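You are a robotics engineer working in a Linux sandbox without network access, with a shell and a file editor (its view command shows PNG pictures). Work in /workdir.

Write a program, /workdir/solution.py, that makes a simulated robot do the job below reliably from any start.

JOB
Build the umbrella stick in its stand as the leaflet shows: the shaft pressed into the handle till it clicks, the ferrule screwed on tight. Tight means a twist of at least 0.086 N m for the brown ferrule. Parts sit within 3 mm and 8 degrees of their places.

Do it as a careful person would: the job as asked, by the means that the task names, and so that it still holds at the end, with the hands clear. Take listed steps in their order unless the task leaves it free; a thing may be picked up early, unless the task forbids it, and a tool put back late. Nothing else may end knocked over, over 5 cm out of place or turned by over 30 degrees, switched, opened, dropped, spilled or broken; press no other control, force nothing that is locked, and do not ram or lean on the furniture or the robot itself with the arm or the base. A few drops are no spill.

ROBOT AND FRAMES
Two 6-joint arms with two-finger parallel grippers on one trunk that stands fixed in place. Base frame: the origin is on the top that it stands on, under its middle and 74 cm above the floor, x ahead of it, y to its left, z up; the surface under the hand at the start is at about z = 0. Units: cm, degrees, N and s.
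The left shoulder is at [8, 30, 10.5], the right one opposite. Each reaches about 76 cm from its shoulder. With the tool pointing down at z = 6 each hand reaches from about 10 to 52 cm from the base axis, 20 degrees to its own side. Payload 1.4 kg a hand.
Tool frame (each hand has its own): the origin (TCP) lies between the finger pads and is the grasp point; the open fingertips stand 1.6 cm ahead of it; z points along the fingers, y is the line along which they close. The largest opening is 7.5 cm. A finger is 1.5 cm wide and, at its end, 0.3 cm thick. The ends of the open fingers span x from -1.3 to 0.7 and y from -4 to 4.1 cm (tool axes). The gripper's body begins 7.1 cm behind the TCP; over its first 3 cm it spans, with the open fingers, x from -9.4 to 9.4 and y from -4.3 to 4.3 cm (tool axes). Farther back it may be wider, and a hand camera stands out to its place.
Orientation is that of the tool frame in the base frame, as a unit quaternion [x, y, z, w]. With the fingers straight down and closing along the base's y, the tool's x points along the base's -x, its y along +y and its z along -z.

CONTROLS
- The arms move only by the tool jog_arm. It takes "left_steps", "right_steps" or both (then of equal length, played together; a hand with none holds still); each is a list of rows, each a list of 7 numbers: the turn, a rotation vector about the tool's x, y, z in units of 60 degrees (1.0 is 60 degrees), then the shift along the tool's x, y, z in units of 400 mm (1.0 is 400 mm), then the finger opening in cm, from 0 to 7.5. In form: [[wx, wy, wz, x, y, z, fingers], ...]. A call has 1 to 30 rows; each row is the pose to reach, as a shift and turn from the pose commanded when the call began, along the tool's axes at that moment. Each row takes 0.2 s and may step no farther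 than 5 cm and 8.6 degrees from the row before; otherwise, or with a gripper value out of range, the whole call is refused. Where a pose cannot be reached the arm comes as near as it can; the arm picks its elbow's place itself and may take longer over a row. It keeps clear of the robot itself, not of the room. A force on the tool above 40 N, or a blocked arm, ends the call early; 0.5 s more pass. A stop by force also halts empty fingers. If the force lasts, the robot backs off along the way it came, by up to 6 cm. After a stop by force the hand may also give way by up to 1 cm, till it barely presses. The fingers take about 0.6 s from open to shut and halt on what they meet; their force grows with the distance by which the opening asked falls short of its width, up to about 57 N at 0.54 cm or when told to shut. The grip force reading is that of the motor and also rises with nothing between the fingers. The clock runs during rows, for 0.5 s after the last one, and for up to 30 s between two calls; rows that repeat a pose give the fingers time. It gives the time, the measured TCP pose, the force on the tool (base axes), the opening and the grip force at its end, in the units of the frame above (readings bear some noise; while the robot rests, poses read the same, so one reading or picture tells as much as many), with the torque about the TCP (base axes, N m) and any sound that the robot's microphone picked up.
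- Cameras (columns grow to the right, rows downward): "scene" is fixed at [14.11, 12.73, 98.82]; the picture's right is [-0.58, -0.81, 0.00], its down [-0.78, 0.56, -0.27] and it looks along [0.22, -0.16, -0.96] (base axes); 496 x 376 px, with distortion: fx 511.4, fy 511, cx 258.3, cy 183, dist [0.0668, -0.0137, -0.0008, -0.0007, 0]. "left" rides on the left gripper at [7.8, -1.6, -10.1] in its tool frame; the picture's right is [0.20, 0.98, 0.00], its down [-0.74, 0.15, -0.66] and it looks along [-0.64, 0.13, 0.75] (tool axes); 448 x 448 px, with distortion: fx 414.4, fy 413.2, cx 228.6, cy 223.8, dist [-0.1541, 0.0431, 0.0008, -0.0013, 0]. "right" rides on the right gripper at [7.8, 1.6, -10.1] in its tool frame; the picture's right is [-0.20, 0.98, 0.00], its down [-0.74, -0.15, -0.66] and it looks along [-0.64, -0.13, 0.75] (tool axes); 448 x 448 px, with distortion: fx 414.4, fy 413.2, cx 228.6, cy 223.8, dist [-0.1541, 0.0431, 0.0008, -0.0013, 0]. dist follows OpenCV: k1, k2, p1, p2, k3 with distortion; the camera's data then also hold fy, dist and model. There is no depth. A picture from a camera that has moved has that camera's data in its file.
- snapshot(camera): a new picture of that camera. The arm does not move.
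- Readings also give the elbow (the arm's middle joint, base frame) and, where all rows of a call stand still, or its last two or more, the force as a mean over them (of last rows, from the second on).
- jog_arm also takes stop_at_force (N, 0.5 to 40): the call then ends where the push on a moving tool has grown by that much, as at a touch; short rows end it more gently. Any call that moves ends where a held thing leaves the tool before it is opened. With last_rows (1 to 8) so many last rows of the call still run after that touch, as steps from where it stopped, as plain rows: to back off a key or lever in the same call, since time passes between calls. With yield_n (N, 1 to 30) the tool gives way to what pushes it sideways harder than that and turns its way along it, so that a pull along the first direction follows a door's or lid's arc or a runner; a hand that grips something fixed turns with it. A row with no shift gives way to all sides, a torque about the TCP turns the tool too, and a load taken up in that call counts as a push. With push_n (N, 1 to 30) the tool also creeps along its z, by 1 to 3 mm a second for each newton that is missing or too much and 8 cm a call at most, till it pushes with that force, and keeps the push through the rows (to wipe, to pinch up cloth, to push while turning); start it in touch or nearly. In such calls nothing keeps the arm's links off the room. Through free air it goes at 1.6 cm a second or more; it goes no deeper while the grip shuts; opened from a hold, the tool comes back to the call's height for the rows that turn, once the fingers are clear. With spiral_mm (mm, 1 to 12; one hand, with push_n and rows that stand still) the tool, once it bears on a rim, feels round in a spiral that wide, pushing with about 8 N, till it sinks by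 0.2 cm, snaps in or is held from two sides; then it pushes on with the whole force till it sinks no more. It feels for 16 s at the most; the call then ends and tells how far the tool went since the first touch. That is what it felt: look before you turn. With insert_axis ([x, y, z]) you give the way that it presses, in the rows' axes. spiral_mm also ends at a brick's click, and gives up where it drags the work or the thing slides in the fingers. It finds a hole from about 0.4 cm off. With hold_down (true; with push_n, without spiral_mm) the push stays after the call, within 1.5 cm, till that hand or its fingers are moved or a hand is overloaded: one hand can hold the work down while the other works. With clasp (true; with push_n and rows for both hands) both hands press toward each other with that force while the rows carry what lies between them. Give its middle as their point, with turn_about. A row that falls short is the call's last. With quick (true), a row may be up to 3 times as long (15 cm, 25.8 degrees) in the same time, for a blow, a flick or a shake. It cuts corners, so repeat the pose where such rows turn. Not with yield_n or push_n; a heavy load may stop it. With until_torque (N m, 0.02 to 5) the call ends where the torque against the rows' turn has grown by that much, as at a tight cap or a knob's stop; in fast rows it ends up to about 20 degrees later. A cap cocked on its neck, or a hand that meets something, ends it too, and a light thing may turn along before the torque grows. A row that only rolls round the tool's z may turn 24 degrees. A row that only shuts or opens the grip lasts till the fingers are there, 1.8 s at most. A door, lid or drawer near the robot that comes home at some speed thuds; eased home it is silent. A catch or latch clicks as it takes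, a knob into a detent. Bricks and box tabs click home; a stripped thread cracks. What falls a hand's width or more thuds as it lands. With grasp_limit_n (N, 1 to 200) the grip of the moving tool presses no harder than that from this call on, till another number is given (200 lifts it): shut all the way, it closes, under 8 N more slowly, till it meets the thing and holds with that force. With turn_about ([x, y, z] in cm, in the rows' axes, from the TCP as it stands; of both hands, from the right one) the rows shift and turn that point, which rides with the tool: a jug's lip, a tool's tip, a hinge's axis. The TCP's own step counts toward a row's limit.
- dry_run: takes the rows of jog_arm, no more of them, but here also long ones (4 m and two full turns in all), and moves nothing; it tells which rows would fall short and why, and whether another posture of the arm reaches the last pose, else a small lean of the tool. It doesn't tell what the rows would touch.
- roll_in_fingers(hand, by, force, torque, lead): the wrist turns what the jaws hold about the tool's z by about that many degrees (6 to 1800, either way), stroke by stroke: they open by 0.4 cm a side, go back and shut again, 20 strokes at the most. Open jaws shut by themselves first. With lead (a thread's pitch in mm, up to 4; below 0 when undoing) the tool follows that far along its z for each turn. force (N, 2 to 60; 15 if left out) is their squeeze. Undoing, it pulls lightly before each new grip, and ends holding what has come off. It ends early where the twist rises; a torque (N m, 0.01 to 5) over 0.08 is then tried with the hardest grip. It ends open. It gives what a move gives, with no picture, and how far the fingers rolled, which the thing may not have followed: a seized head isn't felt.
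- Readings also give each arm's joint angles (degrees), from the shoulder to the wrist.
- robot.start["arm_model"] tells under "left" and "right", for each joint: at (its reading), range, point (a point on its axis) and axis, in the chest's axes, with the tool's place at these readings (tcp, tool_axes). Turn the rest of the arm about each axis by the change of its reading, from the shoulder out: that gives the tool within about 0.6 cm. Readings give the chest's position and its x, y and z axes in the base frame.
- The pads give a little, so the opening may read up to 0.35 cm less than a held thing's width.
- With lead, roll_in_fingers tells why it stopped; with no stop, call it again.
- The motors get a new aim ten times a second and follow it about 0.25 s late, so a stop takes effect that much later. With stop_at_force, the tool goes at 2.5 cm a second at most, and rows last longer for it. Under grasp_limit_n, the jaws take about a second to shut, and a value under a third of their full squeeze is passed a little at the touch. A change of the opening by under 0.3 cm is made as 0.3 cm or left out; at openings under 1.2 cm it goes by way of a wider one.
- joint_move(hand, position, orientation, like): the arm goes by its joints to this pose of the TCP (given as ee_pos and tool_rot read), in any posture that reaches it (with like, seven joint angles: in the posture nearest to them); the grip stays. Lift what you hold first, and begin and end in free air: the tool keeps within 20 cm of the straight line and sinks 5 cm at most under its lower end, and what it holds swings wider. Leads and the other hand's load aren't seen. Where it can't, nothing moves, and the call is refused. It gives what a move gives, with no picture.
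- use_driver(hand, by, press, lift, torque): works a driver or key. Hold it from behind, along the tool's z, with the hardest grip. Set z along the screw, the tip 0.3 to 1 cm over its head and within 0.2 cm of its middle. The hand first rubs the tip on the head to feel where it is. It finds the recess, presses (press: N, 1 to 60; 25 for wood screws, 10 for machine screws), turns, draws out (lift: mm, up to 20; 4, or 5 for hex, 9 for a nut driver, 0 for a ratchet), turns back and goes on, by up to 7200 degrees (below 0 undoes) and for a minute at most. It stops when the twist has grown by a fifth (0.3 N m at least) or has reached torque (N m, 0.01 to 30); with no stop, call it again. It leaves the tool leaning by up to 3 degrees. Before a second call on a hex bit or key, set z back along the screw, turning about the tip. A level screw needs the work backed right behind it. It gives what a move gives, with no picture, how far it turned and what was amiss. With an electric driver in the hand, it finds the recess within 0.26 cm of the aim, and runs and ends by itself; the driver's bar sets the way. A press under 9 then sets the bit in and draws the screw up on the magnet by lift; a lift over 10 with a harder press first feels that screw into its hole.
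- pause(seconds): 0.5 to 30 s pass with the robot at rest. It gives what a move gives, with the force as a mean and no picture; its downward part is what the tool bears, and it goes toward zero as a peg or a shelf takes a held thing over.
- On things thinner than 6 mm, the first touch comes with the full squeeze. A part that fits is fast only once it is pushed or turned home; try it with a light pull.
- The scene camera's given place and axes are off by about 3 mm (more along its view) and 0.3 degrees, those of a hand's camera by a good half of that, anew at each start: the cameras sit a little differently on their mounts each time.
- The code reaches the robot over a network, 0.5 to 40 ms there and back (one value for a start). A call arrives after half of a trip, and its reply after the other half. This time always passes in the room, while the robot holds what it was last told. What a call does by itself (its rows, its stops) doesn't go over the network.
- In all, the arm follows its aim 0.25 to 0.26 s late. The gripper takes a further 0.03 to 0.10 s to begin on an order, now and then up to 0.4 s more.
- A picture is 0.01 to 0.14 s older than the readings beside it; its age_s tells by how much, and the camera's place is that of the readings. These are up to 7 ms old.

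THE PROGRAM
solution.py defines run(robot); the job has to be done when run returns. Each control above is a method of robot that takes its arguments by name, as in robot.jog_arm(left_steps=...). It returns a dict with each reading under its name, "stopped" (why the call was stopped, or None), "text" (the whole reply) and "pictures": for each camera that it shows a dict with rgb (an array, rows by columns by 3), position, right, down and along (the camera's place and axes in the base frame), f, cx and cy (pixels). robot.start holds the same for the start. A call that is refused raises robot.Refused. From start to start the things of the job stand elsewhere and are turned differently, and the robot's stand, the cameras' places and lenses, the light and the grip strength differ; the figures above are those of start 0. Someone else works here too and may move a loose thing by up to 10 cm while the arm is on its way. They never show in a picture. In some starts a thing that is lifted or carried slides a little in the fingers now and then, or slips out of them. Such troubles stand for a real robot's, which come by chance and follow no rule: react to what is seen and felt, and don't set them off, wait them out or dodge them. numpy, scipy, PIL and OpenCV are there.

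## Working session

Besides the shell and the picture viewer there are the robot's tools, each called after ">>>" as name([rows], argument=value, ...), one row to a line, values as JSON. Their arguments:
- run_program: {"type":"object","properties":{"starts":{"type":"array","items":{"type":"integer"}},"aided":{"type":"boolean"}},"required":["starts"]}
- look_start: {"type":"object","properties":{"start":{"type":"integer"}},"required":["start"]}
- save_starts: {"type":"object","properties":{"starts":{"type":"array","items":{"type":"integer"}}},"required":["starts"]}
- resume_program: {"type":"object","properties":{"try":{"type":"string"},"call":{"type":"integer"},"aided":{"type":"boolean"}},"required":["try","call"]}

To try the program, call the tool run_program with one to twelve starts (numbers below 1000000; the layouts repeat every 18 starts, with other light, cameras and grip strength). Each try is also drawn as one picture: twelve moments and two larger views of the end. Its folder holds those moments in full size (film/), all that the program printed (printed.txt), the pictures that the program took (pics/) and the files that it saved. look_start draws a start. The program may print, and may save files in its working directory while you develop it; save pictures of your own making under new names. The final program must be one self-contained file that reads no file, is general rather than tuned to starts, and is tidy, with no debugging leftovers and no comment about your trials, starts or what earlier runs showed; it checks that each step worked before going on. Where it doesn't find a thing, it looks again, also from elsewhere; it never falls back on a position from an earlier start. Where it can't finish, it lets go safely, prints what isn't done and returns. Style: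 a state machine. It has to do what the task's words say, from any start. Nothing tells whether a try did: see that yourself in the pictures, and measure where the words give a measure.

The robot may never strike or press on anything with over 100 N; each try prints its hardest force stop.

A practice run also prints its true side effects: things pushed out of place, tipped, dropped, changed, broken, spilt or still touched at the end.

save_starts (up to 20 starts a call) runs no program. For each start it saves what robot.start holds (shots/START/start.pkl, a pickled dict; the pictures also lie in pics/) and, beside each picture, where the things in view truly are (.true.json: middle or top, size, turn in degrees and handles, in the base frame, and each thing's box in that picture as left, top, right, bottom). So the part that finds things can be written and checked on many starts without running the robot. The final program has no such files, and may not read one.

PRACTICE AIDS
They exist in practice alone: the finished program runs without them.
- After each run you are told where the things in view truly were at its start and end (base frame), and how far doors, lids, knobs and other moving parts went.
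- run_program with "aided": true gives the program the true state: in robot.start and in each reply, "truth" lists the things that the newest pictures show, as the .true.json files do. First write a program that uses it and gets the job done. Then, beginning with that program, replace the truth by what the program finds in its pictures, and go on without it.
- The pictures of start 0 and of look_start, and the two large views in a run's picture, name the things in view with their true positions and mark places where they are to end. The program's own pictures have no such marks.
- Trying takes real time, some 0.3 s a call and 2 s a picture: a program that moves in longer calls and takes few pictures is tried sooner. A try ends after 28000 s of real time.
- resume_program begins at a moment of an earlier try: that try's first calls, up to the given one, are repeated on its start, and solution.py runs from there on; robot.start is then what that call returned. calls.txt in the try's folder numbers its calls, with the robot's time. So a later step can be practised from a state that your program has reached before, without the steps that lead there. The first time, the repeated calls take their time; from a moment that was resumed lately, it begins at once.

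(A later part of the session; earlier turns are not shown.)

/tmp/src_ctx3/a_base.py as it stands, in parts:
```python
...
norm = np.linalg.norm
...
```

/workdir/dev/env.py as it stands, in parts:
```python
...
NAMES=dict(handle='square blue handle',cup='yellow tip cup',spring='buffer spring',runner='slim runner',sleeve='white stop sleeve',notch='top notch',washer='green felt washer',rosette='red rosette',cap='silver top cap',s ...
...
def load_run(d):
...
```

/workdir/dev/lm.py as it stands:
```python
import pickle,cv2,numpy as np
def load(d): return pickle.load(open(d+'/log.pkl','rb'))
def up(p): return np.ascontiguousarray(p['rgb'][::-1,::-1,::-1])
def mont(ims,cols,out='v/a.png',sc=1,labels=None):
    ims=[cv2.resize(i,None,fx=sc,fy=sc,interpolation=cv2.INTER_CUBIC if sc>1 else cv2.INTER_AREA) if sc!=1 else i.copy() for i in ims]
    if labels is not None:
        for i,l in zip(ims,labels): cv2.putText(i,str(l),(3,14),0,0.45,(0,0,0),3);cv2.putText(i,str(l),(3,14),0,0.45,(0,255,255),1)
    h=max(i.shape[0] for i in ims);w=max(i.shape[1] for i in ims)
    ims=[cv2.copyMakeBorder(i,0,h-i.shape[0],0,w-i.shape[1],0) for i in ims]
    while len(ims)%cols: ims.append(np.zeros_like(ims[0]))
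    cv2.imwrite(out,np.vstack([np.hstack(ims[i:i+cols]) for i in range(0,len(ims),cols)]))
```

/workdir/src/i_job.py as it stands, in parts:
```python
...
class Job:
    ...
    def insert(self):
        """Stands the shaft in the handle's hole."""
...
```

View /workdir/v/a.png

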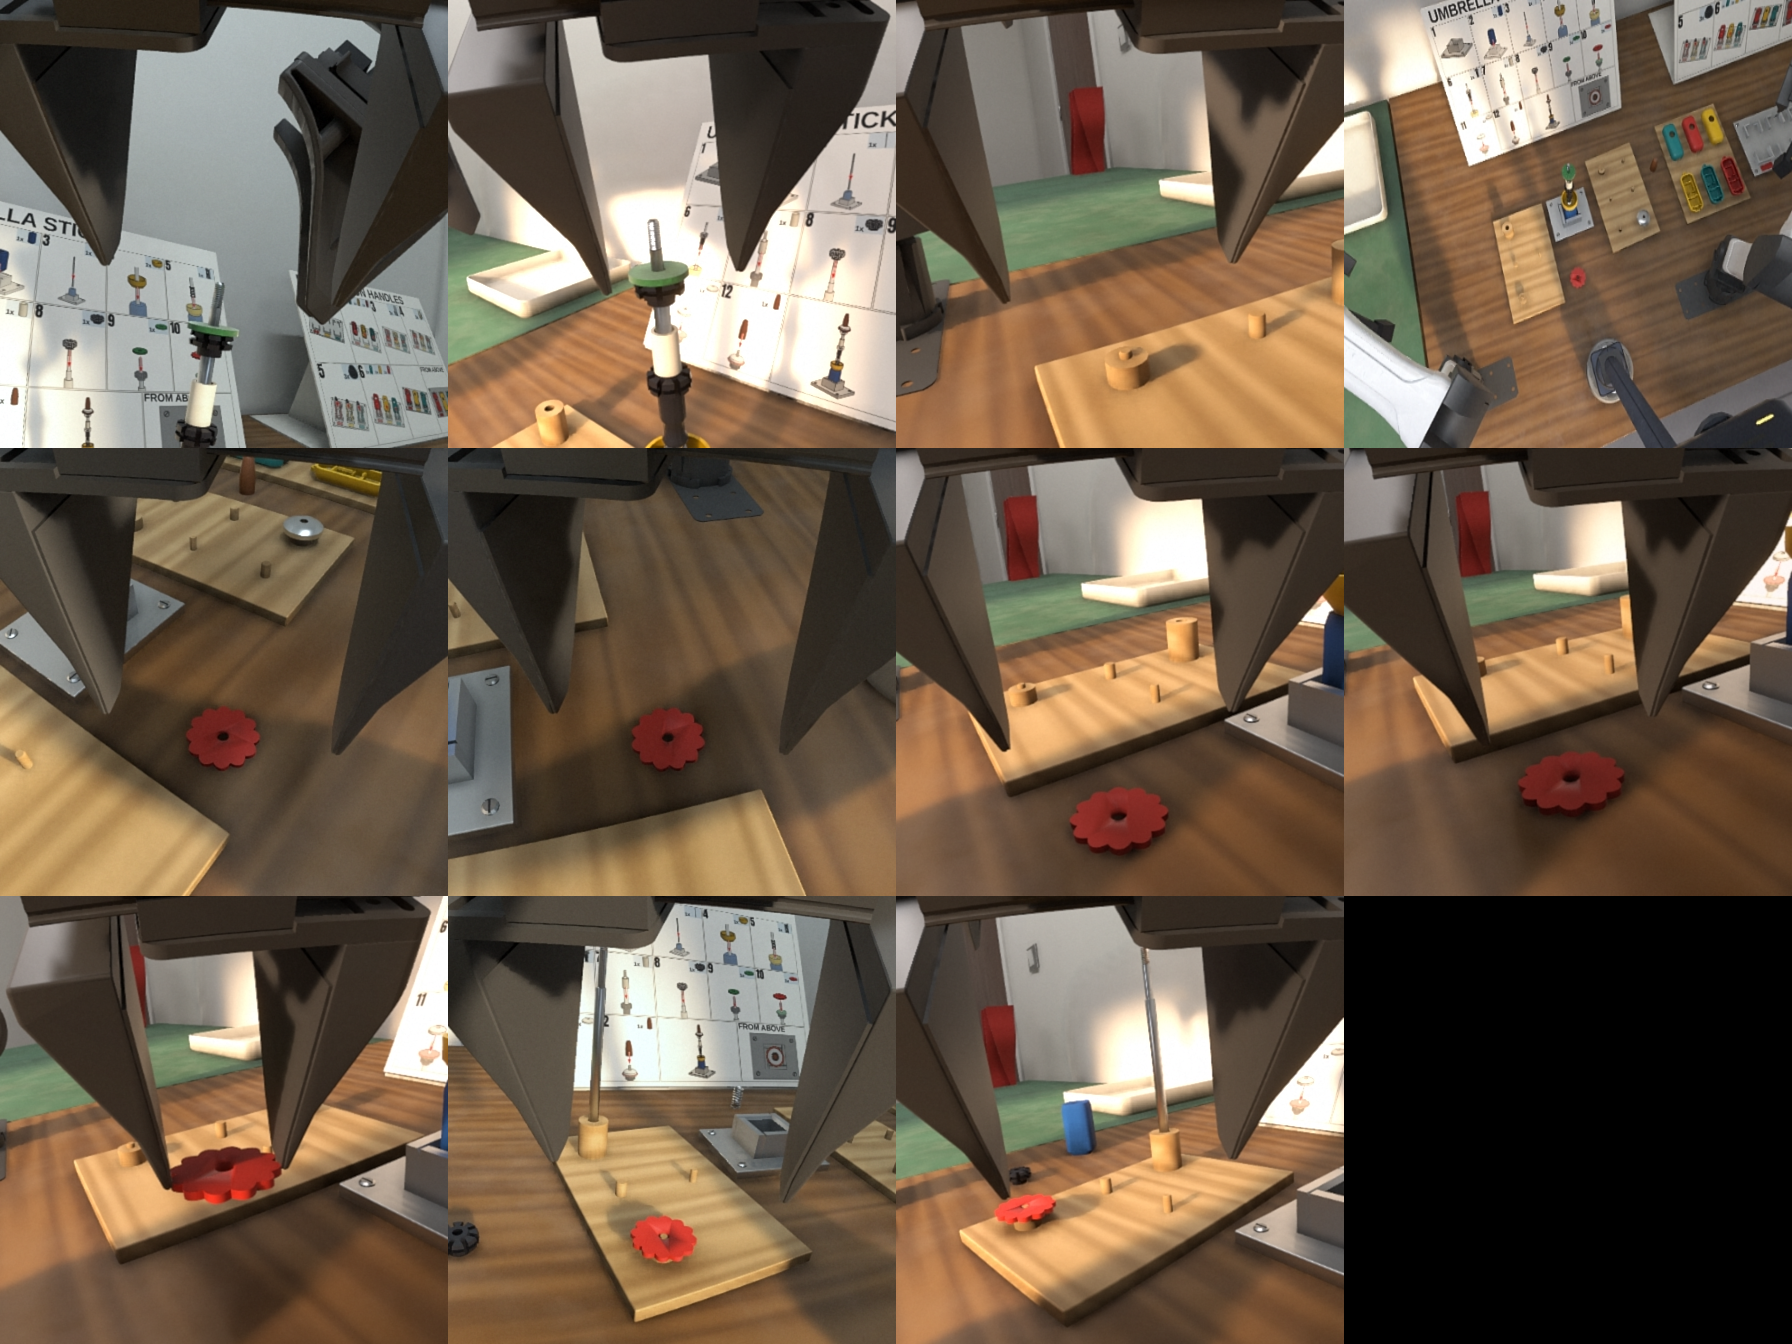

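```bash
cd /workdir && cat > /tmp/a.py <<'E'
import sys;sys.path.insert(0,'/workdir/dev')
from env import *
for d in sorted(glob.glob('/workdir/runs/01[678]*')):
    s,V,X=load_run(d);last={}
    for v in V:
        for t in v.rec.get('truth') or []:
            n=t['name'];c=np.array(t['centre'])
            if n in last:
                c0,tl,v0=last[n]
                held=any(a['load'] and NAMES[a['load']]==n for w in V[v0.index:v.index+1] for a in w.arms.values())
                if not held and (norm(c-c0)>0.6 or abs(t['tilt']-tl)>20) and c0[2]<10: print(d[-11:],n,c0,tl,v0.call,v0.tag,'->',c,t['tilt'],v.call,v.tag)
            last[n]=(c,t['tilt'],v)
E
python /tmp/a.py
```

```text
016_start13 peg board [30.  14.5  2. ] 0 21 SURVEY None -> [ 32.  -15.9   1.1] 0 21 SURVEY None
016_start13 peg board [ 32.  -15.9   1.1] 0 21 SURVEY None -> [30.  14.5  2. ] 0 25 SURVEY None
016_start13 peg board [30.  14.5  2. ] 0 25 SURVEY None -> [ 32.  -15.9   1.1] 0 25 SURVEY None
016_start13 peg board [ 32.  -15.9   1.1] 0 25 SURVEY None -> [30.  14.5  2. ] 0 27 SURVEY None
016_start13 peg board [30.  14.5  2. ] 0 27 SURVEY None -> [ 32.  -15.9   1.1] 0 29 SURVEY None
016_start13 peg board [ 32.  -15.9   1.1] 0 29 SURVEY None -> [30.  14.5  2. ] 0 29 SURVEY None
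016_start13 peg board [30.  14.5  2. ] 0 29 SURVEY None -> [ 32.  -15.9   1.1] 0 32 SURVEY None
016_start13 peg board [ 32.  -15.9   1.1] 0 36 SURVEY None -> [30.  14.5  2. ] 0 36 SURVEY None
016_start13 peg board [30.  14.5  2. ] 0 38 SURVEY None -> [ 32.  -15.9   1.1] 0 38 SURVEY None
016_start13 peg board [ 32.  -15.9   1.1] 0 40 SURVEY None -> [30.  14.5  2. ] 0 40 SURVEY None
016_start13 peg board [30.  14.5  2. ] 0 40 SURVEY None -> [ 32.  -15.9   1.1] 0 42 SURVEY None
016_start13 peg board [ 32.  -15.9   1.1] 0 44 SURVEY None -> [30.  14.5  2. ] 0 44 SURVEY None
016_start13 peg board [30.  14.5  2. ] 0 46 SURVEY None -> [ 32.  -15.9   1.1] 0 46 SURVEY None
016_start13 peg board [ 32.  -15.9   1.1] 0 48 SURVEY None -> [30.  14.5  2. ] 0 48 SURVEY None
016_start13 peg board [30.  14.5  2. ] 0 50 SURVEY None -> [ 32.  -15.9   1.1] 0 50 SURVEY None
016_start13 peg board [ 32.  -15.9   1.1] 0 52 SURVEY None -> [30.  14.5  2. ] 0 55 SURVEY None
016_start13 peg board [30.  14.5  2. ] 0 55 SURVEY None -> [ 32.  -15.9   1.1] 0 55 SURVEY None
016_start13 peg board [ 32.  -15.9   1.1] 0 55 SURVEY None -> [30.  14.5  2. ] 0 58 SURVEY None
016_start13 peg board [30.  14.5  2. ] 0 62 SURVEY None -> [ 32.  -15.9   1.1] 0 64 SURVEY None
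016_start13 peg board [ 32.  -15.9   1.1] 0 71 SURVEY None -> [30.  14.5  2. ] 0 71 SURVEY None
016_start13 peg board [30.  14.5  2. ] 0 71 SURVEY None -> [ 32.  -15.9   1.1] 0 74 PICK runner
016_start13 peg board [ 32.  -15.9   1.1] 0 74 PICK runner -> [30.  14.5  2. ] 0 74 PICK runner
016_start13 peg board [30.  14.5  2. ] 0 74 PICK runner -> [ 32.  -15.9   1.1] 0 76 PICK runner
016_start13 peg board [ 32.  -15.9   1.1] 0 76 PICK runner -> [30.  14.5  2. ] 0 76 PICK runner
016_start13 peg board [30.  14.5  2. ] 0 76 PICK runner -> [ 32.  -15.9   1.1] 0 83 PICK runner
016_start13 peg board [ 32.  -15.9   1.1] 0 83 PICK runner -> [30.  14.5  2. ] 0 83 PICK runner
016_start13 peg board [30.  14.5  2. ] 0 83 PICK runner -> [ 32.  -15.9   1.1] 0 90 SET_ASIDE runner
016_start13 peg board [ 32.  -15.9   1.1] 0 90 SET_ASIDE runner -> [30.  14.5  2. ] 0 90 SET_ASIDE runner
016_start13 peg board [30.  14.5  2. ] 0 90 SET_ASIDE runner -> [ 32.  -15.9   1.1] 0 92 SET_ASIDE runner
016_start13 peg board [ 32.  -15.9   1.1] 0 92 SET_ASIDE runner -> [30.  14.5  2. ] 0 92 SET_ASIDE runner
016_start13 peg board [30.  14.5  2. ] 0 110 SEAT handle -> [ 32.  -15.9   1.1] 0 110 SEAT handle
016_start13 peg board [ 32.  -15.9   1.1] 0 110 SEAT handle -> [30.  14.5  2. ] 0 111 SEAT handle
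016_start13 peg board [30.  14.5  2. ] 0 111 SEAT handle -> [ 32.  -15.9   1.1] 0 111 SEAT handle
016_start13 peg board [ 32.  -15.9   1.1] 0 111 SEAT handle -> [30.  14.5  2. ] 0 113 SEAT handle
016_start13 peg board [30.  14.5  2. ] 0 113 SEAT handle -> [ 32.  -15.9   1.1] 0 113 SEAT handle
016_start13 peg board [ 32.  -15.9   1.1] 0 113 SEAT handle -> [30.  14.5  2. ] 0 114 SEAT handle
016_start13 peg board [30.  14.5  2. ] 0 114 SEAT handle -> [ 32.  -15.9   1.1] 0 114 SEAT handle
016_start13 peg board [ 32.  -15.9   1.1] 0 114 SEAT handle -> [30.  14.5  2. ] 0 122 SEAT handle
016_start13 peg board [30.  14.5  2. ] 0 122 SEAT handle -> [ 32.  -15.9   1.1] 0 122 SEAT handle
016_start13 peg board [ 32.  -15.9   1.1] 0 122 SEAT handle -> [30.  14.5  2. ] 0 123 SEAT handle
016_start13 peg board [30.  14.5  2. ] 0 123 SEAT handle -> [ 32.  -15.9   1.1] 0 123 SEAT handle
016_start13 peg board [ 32.  -15.9   1.1] 0 123 SEAT handle -> [30.  14.5  2. ] 0 125 SEAT handle
016_start13 peg board [30.  14.5  2. ] 0 125 SEAT handle -> [ 32.  -15.9   1.1] 0 125 SEAT handle
016_start13 peg board [ 32.  -15.9   1.1] 0 125 SEAT handle -> [30.  14.5  2. ] 0 126 SEAT handle
016_start13 peg board [30.  14.5  2. ] 0 126 SEAT handle -> [ 32.  -15.9   1.1] 0 126 SEAT handle
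016_start13 peg board [ 32.  -15.9   1.1] 0 126 SEAT handle -> [30.  14.5  2. ] 0 130 SEAT handle
016_start13 peg board [30.  14.5  2. ] 0 130 SEAT handle -> [ 32.  -15.9   1.1] 0 130 SEAT handle
016_start13 peg board [ 32.  -15.9   1.1] 0 130 SEAT handle -> [30.  14.5  2. ] 0 131 SEAT handle
016_start13 peg board [30.  14.5  2. ] 0 131 SEAT handle -> [ 32.  -15.9   1.1] 0 131 SEAT handle
016_start13 peg board [ 32.  -15.9   1.1] 0 131 SEAT handle -> [30.  14.5  2. ] 0 135 SEAT handle
016_start13 peg board [30.  14.5  2. ] 0 135 SEAT handle -> [ 32.  -15.9   1.1] 0 135 SEAT handle
016_start13 peg board [ 32.  -15.9   1.1] 0 135 SEAT handle -> [30.  14.5  2. ] 0 136 SEAT handle
016_start13 peg board [30.  14.5  2. ] 0 136 SEAT handle -> [ 32.  -15.9   1.1] 0 136 SEAT handle
016_start13 peg board [ 32.  -15.9   1.1] 0 136 SEAT handle -> [30.  14.5  2. ] 0 138 SEAT handle
016_start13 peg board [30.  14.5  2. ] 0 138 SEAT handle -> [ 32.  -15.9   1.1] 0 138 SEAT handle
016_start13 peg board [ 32.  -15.9   1.1] 0 138 SEAT handle -> [30.  14.5  2. ] 0 139 SEAT handle
016_start13 peg board [30.  14.5  2. ] 0 139 SEAT handle -> [ 32.  -15.9   1.1] 0 139 SEAT handle
016_start13 peg board [ 32.  -15.9   1.1] 0 139 SEAT handle -> [30.  14.5  2. ] 0 143 CHECK handle
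016_start13 peg board [30.  14.5  2. ] 0 143 CHECK handle -> [ 32.  -15.9   1.1] 0 143 CHECK handle
016_start13 peg board [ 32.  -15.9   1.1] 0 143 CHECK handle -> [30.  14.5  2. ] 0 144 CHECK handle
016_start13 peg board [30.  14.5  2. ] 0 144 CHECK handle -> [ 32.  -15.9   1.1] 0 144 CHECK handle
016_start13 peg board [ 32.  -15.9   1.1] 0 144 CHECK handle -> [30.  14.5  2. ] 0 148 PICK shaft
016_start13 peg board [30.  14.5  2. ] 0 148 PICK shaft -> [ 32.  -15.9   1.1] 0 148 PICK shaft
016_start13 peg board [ 32.  -15.9   1.1] 0 148 PICK shaft -> [30.  14.5  2. ] 0 150 PICK shaft
016_start13 peg board [30.  14.5  2. ] 0 150 PICK shaft -> [ 32.  -15.9   1.1] 0 150 PICK shaft
016_start13 peg board [ 32.  -15.9   1.1] 0 150 PICK shaft -> [29.9 14.5  2. ] 0 156 PICK shaft
016_start13 peg board [29.9 14.5  2. ] 0 156 PICK shaft -> [ 32.  -15.9   1.1] 0 156 PICK shaft
016_start13 peg board [ 32.  -15.9   1.1] 0 156 PICK shaft -> [29.9 14.5  2. ] 0 159 INSERT shaft
016_start13 peg board [29.9 14.5  2. ] 0 159 INSERT shaft -> [ 32.  -15.9   1.1] 0 159 INSERT shaft
016_start13 peg board [ 32.  -15.9   1.1] 0 159 INSERT shaft -> [29.9 14.5  2. ] 0 160 INSERT shaft
016_start13 peg board [29.9 14.5  2. ] 0 160 INSERT shaft -> [ 32.  -15.9   1.1] 0 160 INSERT shaft
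016_start13 peg board [ 32.  -15.9   1.1] 0 160 INSERT shaft -> [29.9 14.5  2. ] 0 162 INSERT shaft
016_start13 peg board [29.9 14.5  2. ] 0 162 INSERT shaft -> [ 32.  -15.9   1.1] 0 162 INSERT shaft
016_start13 peg board [ 32.  -15.9   1.1] 0 162 INSERT shaft -> [29.9 14.5  2. ] 0 163 INSERT shaft
016_start13 peg board [29.9 14.5  2. ] 0 163 INSERT shaft -> [ 32.  -15.9   1.1] 0 163 INSERT shaft
016_start13 peg board [ 32.  -15.9   1.1] 0 163 INSERT shaft -> [29.9 14.5  2. ] 0 166 INSERT shaft
016_start13 peg board [29.9 14.5  2. ] 0 166 INSERT shaft -> [ 32.  -15.9   1.1] 0 166 INSERT shaft
016_start13 peg board [ 32.  -15.9   1.1] 0 166 INSERT shaft -> [29.9 14.5  2. ] 0 167 INSERT shaft
016_start13 peg board [29.9 14.5  2. ] 0 167 INSERT shaft -> [ 32.  -15.9   1.1] 0 167 INSERT shaft
016_start13 peg board [ 32.  -15.9   1.1] 0 167 INSERT shaft -> [29.9 14.5  2. ] 0 169 INSERT shaft
016_start13 peg board [29.9 14.5  2. ] 0 169 INSERT shaft -> [ 32.  -15.9   1.1] 0 169 INSERT shaft
016_start13 peg board [ 32.  -15.9   1.1] 0 169 INSERT shaft -> [29.9 14.5  2. ] 0 170 INSERT shaft
016_start13 peg board [29.9 14.5  2. ] 0 170 INSERT shaft -> [ 32.  -15.9   1.1] 0 170 INSERT shaft
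016_start13 peg board [ 32.  -15.9   1.1] 0 170 INSERT shaft -> [29.9 14.5  2. ] 0 195 CHECK shaft
016_start13 peg board [29.9 14.5  2. ] 0 195 CHECK shaft -> [ 32.  -15.9   1.1] 0 195 CHECK shaft
016_start13 peg board [ 32.  -15.9   1.1] 0 195 CHECK shaft -> [29.9 14.5  2. ] 0 196 CHECK shaft
016_start13 peg board [29.9 14.5  2. ] 0 196 CHECK shaft -> [ 32.  -15.9   1.1] 0 196 CHECK shaft
016_start13 peg board [ 32.  -15.9   1.1] 0 196 CHECK shaft -> [29.9 14.5  2. ] 0 200 PICK cup
016_start13 peg board [29.9 14.5  2. ] 0 200 PICK cup -> [ 32.  -15.9   1.1] 0 200 PICK cup
016_start13 peg board [ 32.  -15.9   1.1] 0 200 PICK cup -> [29.9 14.5  2. ] 0 202 PICK cup
016_start13 peg board [29.9 14.5  2. ] 0 202 PICK cup -> [ 32.  -15.9   1.1] 0 202 PICK cup
016_start13 peg board [ 32.  -15.9   1.1] 0 202 PICK cup -> [29.9 14.5  2. ] 0 209 PICK cup
016_start13 peg board [29.9 14.5  2. ] 0 209 PICK cup -> [ 32.  -15.9   1.1] 0 209 PICK cup
016_start13 peg board [ 32.  -15.9   1.1] 0 212 THREAD cup -> [29.9 14.5  2. ] 0 212 THREAD cup
016_start13 peg board [29.9 14.5  2. ] 0 212 THREAD cup -> [ 32.  -15.9   1.1] 0 213 THREAD cup
016_start13 peg board [ 32.  -15.9   1.1] 0 213 THREAD cup -> [29.9 14.5  2. ] 0 213 THREAD cup
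016_start13 peg board [29.9 14.5  2. ] 0 215 THREAD cup -> [ 32.  -15.9   1.1] 0 215 THREAD cup
016_start13 peg board [ 32.  -15.9   1.1] 0 215 THREAD cup -> [29.9 14.5  2. ] 0 216 THREAD cup
016_start13 peg board [29.9 14.5  2. ] 0 216 THREAD cup -> [ 32.  -15.9   1.1] 0 216 THREAD cup
016_start13 peg board [ 32.  -15.9   1.1] 0 216 THREAD cup -> [29.9 14.5  2. ] 0 220 THREAD cup
016_start13 peg board [29.9 14.5  2. ] 0 220 THREAD cup -> [ 32.  -15.9   1.1] 0 220 THREAD cup
016_start13 peg board [ 32.  -15.9   1.1] 0 220 THREAD cup -> [29.9 14.5  2. ] 0 221 THREAD cup
016_start13 peg board [29.9 14.5  2. ] 0 221 THREAD cup -> [ 32.  -15.9   1.1] 0 221 THREAD cup
016_start13 peg board [ 32.  -15.9   1.1] 0 221 THREAD cup -> [29.9 14.5  2. ] 0 223 THREAD cup
016_start13 peg board [29.9 14.5  2. ] 0 223 THREAD cup -> [ 32.  -15.9   1.1] 0 223 THREAD cup
016_start13 peg board [ 32.  -15.9   1.1] 0 223 THREAD cup -> [29.9 14.5  2. ] 0 224 THREAD cup
016_start13 peg board [29.9 14.5  2. ] 0 224 THREAD cup -> [ 32.  -15.9   1.1] 0 224 THREAD cup
016_start13 peg board [ 32.  -15.9   1.1] 0 224 THREAD cup -> [29.9 14.5  2. ] 0 227 THREAD cup
016_start13 peg board [29.9 14.5  2. ] 0 227 THREAD cup -> [ 32.  -15.9   1.1] 0 227 THREAD cup
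016_start13 peg board [ 32.  -15.9   1.1] 0 227 THREAD cup -> [29.9 14.5  2. ] 0 228 THREAD cup
016_start13 peg board [29.9 14.5  2. ] 0 228 THREAD cup -> [ 32.  -15.9   1.1] 0 228 THREAD cup
016_start13 peg board [ 32.  -15.9   1.1] 0 228 THREAD cup -> [29.9 14.5  2. ] 0 232 THREAD cup
016_start13 peg board [29.9 14.5  2. ] 0 232 THREAD cup -> [ 32.  -15.9   1.1] 0 232 THREAD cup
016_start13 peg board [ 32.  -15.9   1.1] 0 232 THREAD cup -> [29.9 14.5  2. ] 0 233 THREAD cup
016_start13 peg board [29.9 14.5  2. ] 0 233 THREAD cup -> [ 32.  -15.9   1.1] 0 233 THREAD cup
016_start13 peg board [ 32.  -15.9   1.1] 0 233 THREAD cup -> [29.9 14.5  2. ] 0 242 THREAD cup
016_start13 peg board [29.9 14.5  2. ] 0 242 THREAD cup -> [ 32.  -15.9   1.1] 0 242 THREAD cup
016_start13 peg board [ 32.  -15.9   1.1] 0 242 THREAD cup -> [29.9 14.5  2. ] 0 243 THREAD cup
016_start13 peg board [29.9 14.5  2. ] 0 243 THREAD cup -> [ 32.  -15.9   1.1] 0 243 THREAD cup
016_start13 peg board [ 32.  -15.9   1.1] 0 243 THREAD cup -> [29.9 14.5  2. ] 0 252 THREAD cup
016_start13 peg board [29.9 14.5  2. ] 0 252 THREAD cup -> [ 32.  -15.9   1.1] 0 252 THREAD cup
016_start13 peg board [ 32.  -15.9   1.1] 0 252 THREAD cup -> [29.9 14.5  2. ] 0 253 THREAD cup
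016_start13 peg board [29.9 14.5  2. ] 0 253 THREAD cup -> [ 32.  -15.9   1.1] 0 253 THREAD cup
016_start13 peg board [ 32.  -15.9   1.1] 0 253 THREAD cup -> [29.9 14.5  2. ] 0 260 THREAD cup
016_start13 peg board [29.9 14.5  2. ] 0 260 THREAD cup -> [ 32.  -15.9   1.1] 0 260 THREAD cup
016_start13 peg board [ 32.  -15.9   1.1] 0 260 THREAD cup -> [29.9 14.5  2. ] 0 261 THREAD cup
016_start13 peg board [29.9 14.5  2. ] 0 261 THREAD cup -> [ 32.  -15.9   1.1] 0 261 THREAD cup
016_start13 peg board [ 32.  -15.9   1.1] 0 261 THREAD cup -> [29.9 14.5  2. ] 0 263 THREAD cup
016_start13 peg board [29.9 14.5  2. ] 0 263 THREAD cup -> [ 32.  -15.9   1.1] 0 263 THREAD cup
016_start13 peg board [ 32.  -15.9   1.1] 0 263 THREAD cup -> [29.9 14.5  2. ] 0 264 THREAD cup
016_start13 peg board [29.9 14.5  2. ] 0 264 THREAD cup -> [ 32.  -15.9   1.1] 0 264 THREAD cup
016_start13 peg board [ 32.  -15.9   1.1] 0 264 THREAD cup -> [29.9 14.5  2. ] 0 270 CHECK cup
016_start13 peg board [29.9 14.5  2. ] 0 270 CHECK cup -> [ 32.  -15.9   1.1] 0 270 CHECK cup
016_start13 peg board [ 32.  -15.9   1.1] 0 270 CHECK cup -> [29.9 14.5  2. ] 0 271 CHECK cup
016_start13 peg board [29.9 14.5  2. ] 0 271 CHECK cup -> [ 32.  -15.9   1.1] 0 271 CHECK cup
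016_start13 peg board [ 32.  -15.9   1.1] 0 271 CHECK cup -> [29.9 14.5  2. ] 0 275 PICK spring
016_start13 peg board [29.9 14.5  2. ] 0 275 PICK spring -> [ 32.  -15.9   1.1] 0 275 PICK spring
016_start13 peg board [ 32.  -15.9   1.1] 0 275 PICK spring -> [29.9 14.5  2. ] 0 277 PICK spring
016_start13 peg board [29.9 14.5  2. ] 0 277 PICK spring -> [ 32.  -15.9   1.1] 0 277 PICK spring
016_start13 peg board [ 32.  -15.9   1.1] 0 277 PICK spring -> [29.9 14.5  2. ] 0 286 PICK spring
016_start13 peg board [29.9 14.5  2. ] 0 286 PICK spring -> [ 32.  -15.9   1.1] 0 286 PICK spring
016_start13 peg board [ 32.  -15.9   1.1] 0 289 THREAD spring -> [29.9 14.5  2. ] 0 289 THREAD spring
016_start13 peg board [29.9 14.5  2. ] 0 289 THREAD spring -> [ 32.  -15.9   1.1] 0 290 THREAD spring
016_start13 peg board [ 32.  -15.9   1.1] 0 290 THREAD spring -> [29.9 14.5  2. ] 0 290 THREAD spring
016_start13 peg board [29.9 14.5  2. ] 0 290 THREAD spring -> [ 32.  -15.9   1.1] 0 292 THREAD spring
016_start13 peg board [ 32.  -15.9   1.1] 0 292 THREAD spring -> [29.9 14.5  2. ] 0 292 THREAD spring
016_start13 peg board [29.9 14.5  2. ] 0 292 THREAD spring -> [ 32.  -15.9   1.1] 0 293 THREAD spring
016_start13 peg board [ 32.  -15.9   1.1] 0 293 THREAD spring -> [29.9 14.5  2. ] 0 293 THREAD spring
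016_start13 peg board [29.9 14.5  2. ] 0 293 THREAD spring -> [ 32.  -15.9   1.1] 0 302 THREAD spring
016_start13 peg board [ 32.  -15.9   1.1] 0 302 THREAD spring -> [29.9 14.5  2. ] 0 302 THREAD spring
016_start13 peg board [29.9 14.5  2. ] 0 302 THREAD spring -> [ 32.  -15.9   1.1] 0 303 THREAD spring
016_start13 peg board [ 32.  -15.9   1.1] 0 303 THREAD spring -> [29.9 14.5  2. ] 0 303 THREAD spring
016_start13 peg board [29.9 14.5  2. ] 0 303 THREAD spring -> [ 32.  -15.9   1.1] 0 305 THREAD spring
016_start13 peg board [ 32.  -15.9   1.1] 0 305 THREAD spring -> [29.9 14.5  2. ] 0 305 THREAD spring
< truncated lines 155-8007 >
...2.6  2. ] 0 399 THREAD notch
018_start71 peg board [33.7 22.6  2. ] 0 399 THREAD notch -> [31.  -8.9  1.1] 0 400 THREAD notch
018_start71 peg board [31.  -8.9  1.1] 0 400 THREAD notch -> [33.7 22.6  2. ] 0 400 THREAD notch
018_start71 peg board [33.7 22.6  2. ] 0 400 THREAD notch -> [31.  -8.9  1.1] 0 405 CHECK notch
018_start71 peg board [31.  -8.9  1.1] 0 405 CHECK notch -> [33.7 22.6  2. ] 0 405 CHECK notch
018_start71 peg board [33.7 22.6  2. ] 0 405 CHECK notch -> [31.  -8.9  1.1] 0 406 CHECK notch
018_start71 peg board [31.  -8.9  1.1] 0 406 CHECK notch -> [33.7 22.6  2. ] 0 406 CHECK notch
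018_start71 peg board [33.7 22.6  2. ] 0 406 CHECK notch -> [31.  -8.9  1.1] 0 410 PICK washer
018_start71 peg board [31.  -8.9  1.1] 0 422 THREAD washer -> [33.7 22.6  2. ] 0 422 THREAD washer
018_start71 peg board [33.7 22.6  2. ] 0 422 THREAD washer -> [31.  -8.9  1.1] 0 423 THREAD washer
018_start71 peg board [31.  -8.9  1.1] 0 423 THREAD washer -> [33.7 22.6  2. ] 0 423 THREAD washer
018_start71 peg board [33.7 22.6  2. ] 0 423 THREAD washer -> [31.  -8.9  1.1] 0 425 THREAD washer
018_start71 peg board [31.  -8.9  1.1] 0 425 THREAD washer -> [33.7 22.6  2. ] 0 425 THREAD washer
018_start71 peg board [33.7 22.6  2. ] 0 425 THREAD washer -> [31.  -8.9  1.1] 0 426 THREAD washer
018_start71 peg board [31.  -8.9  1.1] 0 426 THREAD washer -> [33.7 22.6  2. ] 0 426 THREAD washer
018_start71 peg board [33.7 22.6  2. ] 0 426 THREAD washer -> [31.  -8.9  1.1] 0 430 THREAD washer
018_start71 peg board [31.  -8.9  1.1] 0 430 THREAD washer -> [33.7 22.6  2. ] 0 430 THREAD washer
018_start71 peg board [33.7 22.6  2. ] 0 430 THREAD washer -> [31.  -8.9  1.1] 0 431 THREAD washer
018_start71 peg board [31.  -8.9  1.1] 0 431 THREAD washer -> [33.7 22.6  2. ] 0 431 THREAD washer
018_start71 peg board [33.7 22.6  2. ] 0 431 THREAD washer -> [31.  -8.9  1.1] 0 433 THREAD washer
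018_start71 peg board [31.  -8.9  1.1] 0 433 THREAD washer -> [33.7 22.6  2. ] 0 433 THREAD washer
018_start71 peg board [33.7 22.6  2. ] 0 433 THREAD washer -> [31.  -8.9  1.1] 0 434 THREAD washer
018_start71 peg board [31.  -8.9  1.1] 0 434 THREAD washer -> [33.7 22.6  2. ] 0 434 THREAD washer
018_start71 peg board [33.7 22.6  2. ] 0 434 THREAD washer -> [31.  -8.9  1.1] 0 436 THREAD washer
018_start71 peg board [31.  -8.9  1.1] 0 436 THREAD washer -> [33.7 22.6  2. ] 0 436 THREAD washer
018_start71 peg board [33.7 22.6  2. ] 0 436 THREAD washer -> [31.  -8.9  1.1] 0 437 THREAD washer
018_start71 peg board [31.  -8.9  1.1] 0 437 THREAD washer -> [33.7 22.6  2. ] 0 437 THREAD washer
018_start71 peg board [33.7 22.6  2. ] 0 437 THREAD washer -> [31.  -8.9  1.1] 0 439 THREAD washer
018_start71 peg board [31.  -8.9  1.1] 0 439 THREAD washer -> [33.7 22.6  2. ] 0 439 THREAD washer
018_start71 peg board [33.7 22.6  2. ] 0 439 THREAD washer -> [31.  -8.9  1.1] 0 440 THREAD washer
018_start71 peg board [31.  -8.9  1.1] 0 440 THREAD washer -> [33.7 22.6  2. ] 0 440 THREAD washer
018_start71 peg board [33.7 22.6  2. ] 0 440 THREAD washer -> [31.  -8.9  1.1] 0 443 THREAD washer
018_start71 peg board [31.  -8.9  1.1] 0 443 THREAD washer -> [33.7 22.6  2. ] 0 443 THREAD washer
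018_start71 peg board [33.7 22.6  2. ] 0 443 THREAD washer -> [31.  -8.9  1.1] 0 444 THREAD washer
018_start71 peg board [31.  -8.9  1.1] 0 444 THREAD washer -> [33.7 22.6  2. ] 0 444 THREAD washer
018_start71 peg board [33.7 22.6  2. ] 0 444 THREAD washer -> [31.  -8.9  1.1] 0 448 THREAD washer
018_start71 peg board [31.  -8.9  1.1] 0 448 THREAD washer -> [33.7 22.6  2. ] 0 448 THREAD washer
018_start71 peg board [33.7 22.6  2. ] 0 448 THREAD washer -> [31.  -8.9  1.1] 0 449 THREAD washer
018_start71 peg board [31.  -8.9  1.1] 0 449 THREAD washer -> [33.7 22.6  2. ] 0 449 THREAD washer
018_start71 peg board [33.7 22.6  2. ] 0 449 THREAD washer -> [31.  -8.9  1.1] 0 454 THREAD washer
018_start71 peg board [31.  -8.9  1.1] 0 454 THREAD washer -> [33.7 22.6  2. ] 0 454 THREAD washer
018_start71 peg board [33.7 22.6  2. ] 0 454 THREAD washer -> [31.  -8.9  1.1] 0 455 THREAD washer
018_start71 peg board [31.  -8.9  1.1] 0 455 THREAD washer -> [33.7 22.6  2. ] 0 455 THREAD washer
018_start71 peg board [33.7 22.6  2. ] 0 455 THREAD washer -> [31.  -8.9  1.1] 0 458 THREAD washer
018_start71 peg board [31.  -8.9  1.1] 0 458 THREAD washer -> [33.7 22.6  2. ] 0 458 THREAD washer
018_start71 peg board [33.7 22.6  2. ] 0 458 THREAD washer -> [31.  -8.9  1.1] 0 459 THREAD washer
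018_start71 peg board [31.  -8.9  1.1] 0 459 THREAD washer -> [33.7 22.6  2. ] 0 459 THREAD washer
018_start71 peg board [33.7 22.6  2. ] 0 459 THREAD washer -> [31.  -8.9  1.1] 0 464 CHECK washer
018_start71 peg board [31.  -8.9  1.1] 0 464 CHECK washer -> [33.7 22.6  2. ] 0 464 CHECK washer
018_start71 peg board [33.7 22.6  2. ] 0 464 CHECK washer -> [31.  -8.9  1.1] 0 465 CHECK washer
018_start71 peg board [31.  -8.9  1.1] 0 465 CHECK washer -> [33.7 22.6  2. ] 0 465 CHECK washer
018_start71 peg board [33.7 22.6  2. ] 0 469 PICK rosette -> [31.  -8.9  1.1] 0 469 PICK rosette
018_start71 peg board [31.  -8.9  1.1] 0 469 PICK rosette -> [33.7 22.6  2. ] 0 471 PICK rosette
018_start71 peg board [33.7 22.6  2. ] 0 471 PICK rosette -> [31.  -8.9  1.1] 0 471 PICK rosette
018_start71 peg board [31.  -8.9  1.1] 0 471 PICK rosette -> [33.7 22.6  2. ] 0 477 PICK rosette
018_start71 peg board [33.7 22.6  2. ] 0 477 PICK rosette -> [31.  -8.9  1.1] 0 477 PICK rosette
018_start71 peg board [31.  -8.9  1.1] 0 480 THREAD rosette -> [33.7 22.6  2. ] 0 480 THREAD rosette
018_start71 peg board [33.7 22.6  2. ] 0 480 THREAD rosette -> [31.  -8.9  1.1] 0 481 THREAD rosette
018_start71 peg board [31.  -8.9  1.1] 0 481 THREAD rosette -> [33.7 22.6  2. ] 0 481 THREAD rosette
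018_start71 peg board [33.7 22.6  2. ] 0 481 THREAD rosette -> [31.  -8.9  1.1] 0 483 THREAD rosette
018_start71 peg board [31.  -8.9  1.1] 0 483 THREAD rosette -> [33.7 22.6  2. ] 0 483 THREAD rosette
018_start71 peg board [33.7 22.6  2. ] 0 483 THREAD rosette -> [31.  -8.9  1.1] 0 484 THREAD rosette
018_start71 peg board [31.  -8.9  1.1] 0 484 THREAD rosette -> [33.7 22.6  2. ] 0 484 THREAD rosette
018_start71 peg board [33.7 22.6  2. ] 0 484 THREAD rosette -> [31.  -8.9  1.1] 0 489 THREAD rosette
018_start71 peg board [31.  -8.9  1.1] 0 489 THREAD rosette -> [33.7 22.6  2. ] 0 489 THREAD rosette
018_start71 peg board [33.7 22.6  2. ] 0 489 THREAD rosette -> [31.  -8.9  1.1] 0 490 THREAD rosette
018_start71 peg board [31.  -8.9  1.1] 0 490 THREAD rosette -> [33.7 22.6  2. ] 0 490 THREAD rosette
018_start71 peg board [33.7 22.6  2. ] 0 490 THREAD rosette -> [31.  -8.9  1.1] 0 494 THREAD rosette
018_start71 peg board [31.  -8.9  1.1] 0 494 THREAD rosette -> [33.7 22.6  2. ] 0 494 THREAD rosette
018_start71 peg board [33.7 22.6  2. ] 0 494 THREAD rosette -> [31.  -8.9  1.1] 0 495 THREAD rosette
018_start71 peg board [31.  -8.9  1.1] 0 495 THREAD rosette -> [33.7 22.6  2. ] 0 495 THREAD rosette
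018_start71 peg board [33.7 22.6  2. ] 0 495 THREAD rosette -> [31.  -8.9  1.1] 0 497 THREAD rosette
018_start71 peg board [31.  -8.9  1.1] 0 497 THREAD rosette -> [33.7 22.6  2. ] 0 497 THREAD rosette
018_start71 peg board [33.7 22.6  2. ] 0 497 THREAD rosette -> [31.  -8.9  1.1] 0 498 THREAD rosette
018_start71 peg board [31.  -8.9  1.1] 0 498 THREAD rosette -> [33.7 22.6  2. ] 0 498 THREAD rosette
018_start71 peg board [33.7 22.6  2. ] 0 498 THREAD rosette -> [31.  -8.9  1.1] 0 502 CHECK rosette
018_start71 peg board [31.  -8.9  1.1] 0 502 CHECK rosette -> [33.7 22.6  2. ] 0 502 CHECK rosette
018_start71 peg board [33.7 22.6  2. ] 0 502 CHECK rosette -> [31.  -8.9  1.1] 0 503 CHECK rosette
018_start71 peg board [31.  -8.9  1.1] 0 503 CHECK rosette -> [33.7 22.6  2. ] 0 503 CHECK rosette
018_start71 peg board [33.7 22.6  2. ] 0 503 CHECK rosette -> [31.  -8.9  1.1] 0 507 PICK cap
018_start71 peg board [30.9 -8.9  1.1] 0 518 THREAD cap -> [33.7 22.6  2. ] 0 518 THREAD cap
018_start71 peg board [33.7 22.6  2. ] 0 518 THREAD cap -> [30.9 -8.9  1.1] 0 519 THREAD cap
018_start71 peg board [30.9 -8.9  1.1] 0 519 THREAD cap -> [33.7 22.6  2. ] 0 519 THREAD cap
018_start71 peg board [33.7 22.6  2. ] 0 519 THREAD cap -> [30.9 -8.9  1.1] 0 521 THREAD cap
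018_start71 peg board [30.9 -8.9  1.1] 0 521 THREAD cap -> [33.7 22.6  2. ] 0 521 THREAD cap
018_start71 peg board [33.7 22.6  2. ] 0 521 THREAD cap -> [30.9 -8.9  1.1] 0 522 THREAD cap
018_start71 peg board [30.9 -8.9  1.1] 0 522 THREAD cap -> [33.7 22.6  2. ] 0 522 THREAD cap
018_start71 peg board [33.7 22.6  2. ] 0 522 THREAD cap -> [30.9 -8.9  1.1] 0 526 THREAD cap
018_start71 peg board [30.9 -8.9  1.1] 0 526 THREAD cap -> [33.7 22.6  2. ] 0 526 THREAD cap
018_start71 peg board [33.7 22.6  2. ] 0 526 THREAD cap -> [30.9 -8.9  1.1] 0 527 THREAD cap
018_start71 peg board [30.9 -8.9  1.1] 0 527 THREAD cap -> [33.7 22.6  2. ] 0 527 THREAD cap
018_start71 peg board [33.7 22.6  2. ] 0 527 THREAD cap -> [30.9 -8.9  1.1] 0 529 THREAD cap
018_start71 peg board [30.9 -8.9  1.1] 0 529 THREAD cap -> [33.7 22.6  2. ] 0 529 THREAD cap
018_start71 peg board [33.7 22.6  2. ] 0 529 THREAD cap -> [30.9 -8.9  1.1] 0 530 THREAD cap
018_start71 peg board [30.9 -8.9  1.1] 0 530 THREAD cap -> [33.7 22.6  2. ] 0 530 THREAD cap
018_start71 peg board [33.7 22.6  2. ] 0 530 THREAD cap -> [30.9 -8.9  1.1] 0 534 CHECK cap
018_start71 peg board [30.9 -8.9  1.1] 0 534 CHECK cap -> [33.7 22.6  2. ] 0 534 CHECK cap
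018_start71 peg board [33.7 22.6  2. ] 0 534 CHECK cap -> [30.9 -8.9  1.1] 0 535 CHECK cap
018_start71 peg board [30.9 -8.9  1.1] 0 535 CHECK cap -> [33.7 22.6  2. ] 0 535 CHECK cap
018_start71 peg board [33.7 22.6  2. ] 0 539 PICK ferrule -> [30.9 -8.9  1.1] 0 539 PICK ferrule
018_start71 peg board [30.9 -8.9  1.1] 0 539 PICK ferrule -> [33.7 22.6  2. ] 0 541 PICK ferrule
018_start71 peg board [33.7 22.6  2. ] 0 541 PICK ferrule -> [30.9 -8.9  1.1] 0 541 PICK ferrule
018_start71 peg board [30.9 -8.9  1.1] 0 541 PICK ferrule -> [33.7 22.6  2. ] 0 546 PICK ferrule
018_start71 peg board [33.7 22.6  2. ] 0 546 PICK ferrule -> [30.9 -8.9  1.1] 0 546 PICK ferrule
018_start71 peg board [30.9 -8.9  1.1] 0 549 THREAD ferrule -> [33.7 22.6  2. ] 0 549 THREAD ferrule
018_start71 peg board [33.7 22.6  2. ] 0 549 THREAD ferrule -> [30.9 -8.9  1.1] 0 550 THREAD ferrule
018_start71 peg board [30.9 -8.9  1.1] 0 550 THREAD ferrule -> [33.7 22.6  2. ] 0 550 THREAD ferrule
018_start71 peg board [33.7 22.6  2. ] 0 550 THREAD ferrule -> [30.9 -8.9  1.1] 0 552 THREAD ferrule
018_start71 peg board [30.9 -8.9  1.1] 0 552 THREAD ferrule -> [33.7 22.6  2. ] 0 552 THREAD ferrule
018_start71 peg board [33.7 22.6  2. ] 0 552 THREAD ferrule -> [30.9 -8.9  1.1] 0 553 THREAD ferrule
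018_start71 peg board [30.9 -8.9  1.1] 0 553 THREAD ferrule -> [33.7 22.6  2. ] 0 553 THREAD ferrule
018_start71 peg board [33.7 22.6  2. ] 0 553 THREAD ferrule -> [30.9 -8.9  1.1] 0 557 THREAD ferrule
018_start71 peg board [30.9 -8.9  1.1] 0 557 THREAD ferrule -> [33.7 22.6  2. ] 0 557 THREAD ferrule
018_start71 peg board [33.7 22.6  2. ] 0 557 THREAD ferrule -> [30.9 -8.9  1.1] 0 558 THREAD ferrule
018_start71 peg board [30.9 -8.9  1.1] 0 558 THREAD ferrule -> [33.7 22.6  2. ] 0 558 THREAD ferrule
018_start71 peg board [33.7 22.6  2. ] 0 558 THREAD ferrule -> [30.9 -8.9  1.1] 0 560 THREAD ferrule
018_start71 peg board [30.9 -8.9  1.1] 0 560 THREAD ferrule -> [33.7 22.6  2. ] 0 560 THREAD ferrule
018_start71 peg board [33.7 22.6  2. ] 0 560 THREAD ferrule -> [30.9 -8.9  1.1] 0 561 THREAD ferrule
018_start71 peg board [30.9 -8.9  1.1] 0 561 THREAD ferrule -> [33.7 22.6  2. ] 0 561 THREAD ferrule
018_start71 peg board [33.7 22.6  2. ] 0 561 THREAD ferrule -> [30.9 -8.9  1.1] 0 563 THREAD ferrule
018_start71 peg board [30.9 -8.9  1.1] 0 563 THREAD ferrule -> [33.7 22.6  2. ] 0 563 THREAD ferrule
018_start71 peg board [33.7 22.6  2. ] 0 563 THREAD ferrule -> [30.9 -8.9  1.1] 0 564 THREAD ferrule
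018_start71 peg board [30.9 -8.9  1.1] 0 564 THREAD ferrule -> [33.7 22.6  2. ] 0 564 THREAD ferrule
018_start71 peg board [33.7 22.6  2. ] 0 564 THREAD ferrule -> [30.9 -8.9  1.1] 0 620 SCREW ferrule
018_start71 peg board [30.9 -8.9  1.1] 0 620 SCREW ferrule -> [33.7 22.6  2. ] 0 620 SCREW ferrule
018_start71 peg board [33.7 22.6  2. ] 0 620 SCREW ferrule -> [30.9 -8.9  1.1] 0 629 SCREW ferrule
018_start71 peg board [30.9 -8.9  1.1] 0 629 SCREW ferrule -> [33.7 22.6  2. ] 0 629 SCREW ferrule
018_start71 peg board [33.7 22.6  2. ] 0 629 SCREW ferrule -> [30.9 -8.9  1.1] 0 638 SCREW ferrule
018_start71 peg board [30.9 -8.9  1.1] 0 638 SCREW ferrule -> [33.7 22.6  2. ] 0 638 SCREW ferrule
018_start71 peg board [33.7 22.6  2. ] 0 638 SCREW ferrule -> [30.9 -8.9  1.1] 0 647 SCREW ferrule
018_start71 peg board [30.9 -8.9  1.1] 0 647 SCREW ferrule -> [33.7 22.6  2. ] 0 647 SCREW ferrule
018_start71 peg board [33.7 22.6  2. ] 0 647 SCREW ferrule -> [30.9 -8.9  1.1] 0 656 SCREW ferrule
018_start71 peg board [30.9 -8.9  1.1] 0 656 SCREW ferrule -> [33.7 22.6  2. ] 0 656 SCREW ferrule
018_start71 peg board [33.7 22.6  2. ] 0 656 SCREW ferrule -> [30.9 -8.9  1.1] 0 665 SCREW ferrule
018_start71 peg board [30.9 -8.9  1.1] 0 665 SCREW ferrule -> [33.7 22.6  2. ] 0 665 SCREW ferrule
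018_start71 peg board [33.7 22.6  2. ] 0 665 SCREW ferrule -> [30.9 -8.9  1.1] 0 674 SCREW ferrule
018_start71 peg board [30.9 -8.9  1.1] 0 674 SCREW ferrule -> [33.7 22.6  2. ] 0 674 SCREW ferrule
018_start71 peg board [33.7 22.6  2. ] 0 674 SCREW ferrule -> [30.9 -8.9  1.1] 0 683 SCREW ferrule
018_start71 peg board [30.9 -8.9  1.1] 0 683 SCREW ferrule -> [33.7 22.6  2. ] 0 683 SCREW ferrule
018_start71 peg board [33.7 22.6  2. ] 0 683 SCREW ferrule -> [30.9 -8.9  1.1] 0 692 SCREW ferrule
018_start71 peg board [30.9 -8.9  1.1] 0 692 SCREW ferrule -> [33.7 22.6  2. ] 0 692 SCREW ferrule
018_start71 peg board [33.7 22.6  2. ] 0 692 SCREW ferrule -> [30.9 -8.9  1.1] 0 701 SCREW ferrule
018_start71 peg board [30.9 -8.9  1.1] 0 701 SCREW ferrule -> [33.7 22.6  2. ] 0 701 SCREW ferrule
018_start71 peg board [33.7 22.6  2. ] 0 701 SCREW ferrule -> [30.9 -8.9  1.1] 0 710 SCREW ferrule
018_start71 peg board [30.9 -8.9  1.1] 0 710 SCREW ferrule -> [33.7 22.6  2. ] 0 710 SCREW ferrule
018_start71 peg board [33.7 22.6  2. ] 0 710 SCREW ferrule -> [30.9 -8.9  1.1] 0 716 SCREW ferrule
018_start71 peg board [30.9 -8.9  1.1] 0 716 SCREW ferrule -> [33.7 22.6  2. ] 0 716 SCREW ferrule
018_start71 peg board [33.7 22.6  2. ] 0 716 SCREW ferrule -> [30.9 -8.9  1.1] 0 719 CHECK ferrule
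018_start71 peg board [30.9 -8.9  1.1] 0 719 CHECK ferrule -> [33.7 22.6  2. ] 0 719 CHECK ferrule
018_start71 peg board [33.7 22.6  2. ] 0 719 CHECK ferrule -> [30.9 -8.9  1.1] 0 720 CHECK ferrule
018_start71 peg board [30.9 -8.9  1.1] 0 720 CHECK ferrule -> [33.7 22.6  2. ] 0 720 CHECK ferrule
018_start71 peg board [33.7 22.6  2. ] 0 720 CHECK ferrule -> [30.9 -8.9  1.1] 0 723 CHECK ferrule
018_start71 peg board [30.9 -8.9  1.1] 0 723 CHECK ferrule -> [33.7 22.6  2. ] 0 723 CHECK ferrule
```

```bash
cd /workdir
sed -i 's/^            n=t\[.name.\];c=np.array(t\[.centre.\])/&\n            if "board" in n: continue/; s/01\[678\]\*/01[78]*/' /tmp/a.py && python /tmp/a.py | cut -c1-170 | head -30
```

```text
017_start25 buffer spring [35.6  4.2  8.1] 6 850 THREAD cap -> [35.   4.6  8. ] 0 852 THREAD cap
017_start26 square blue handle [39.  30.1  2.8] 0 52 SURVEY None -> [43.3 33.7  2.8] 0 55 SURVEY None
017_start26 square blue handle [43.3 33.7  2.8] 0 55 SURVEY None -> [43.8 34.1  2.8] 0 57 SURVEY None
018_start56 slim runner [ 22.1 -11.7   2.2] 0 275 PICK runner -> [17.2 -9.7  1. ] 83 277 PICK runner
018_start70 red rosette [17.5 13.9  2.1] 0 114 PICK shaft -> [17.4 15.6  2.1] 0 121 PICK shaft
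018_start70 red rosette [17.4 15.6  2.1] 0 121 PICK shaft -> [17.7  1.4  0.2] 180 124 INSERT shaft
```

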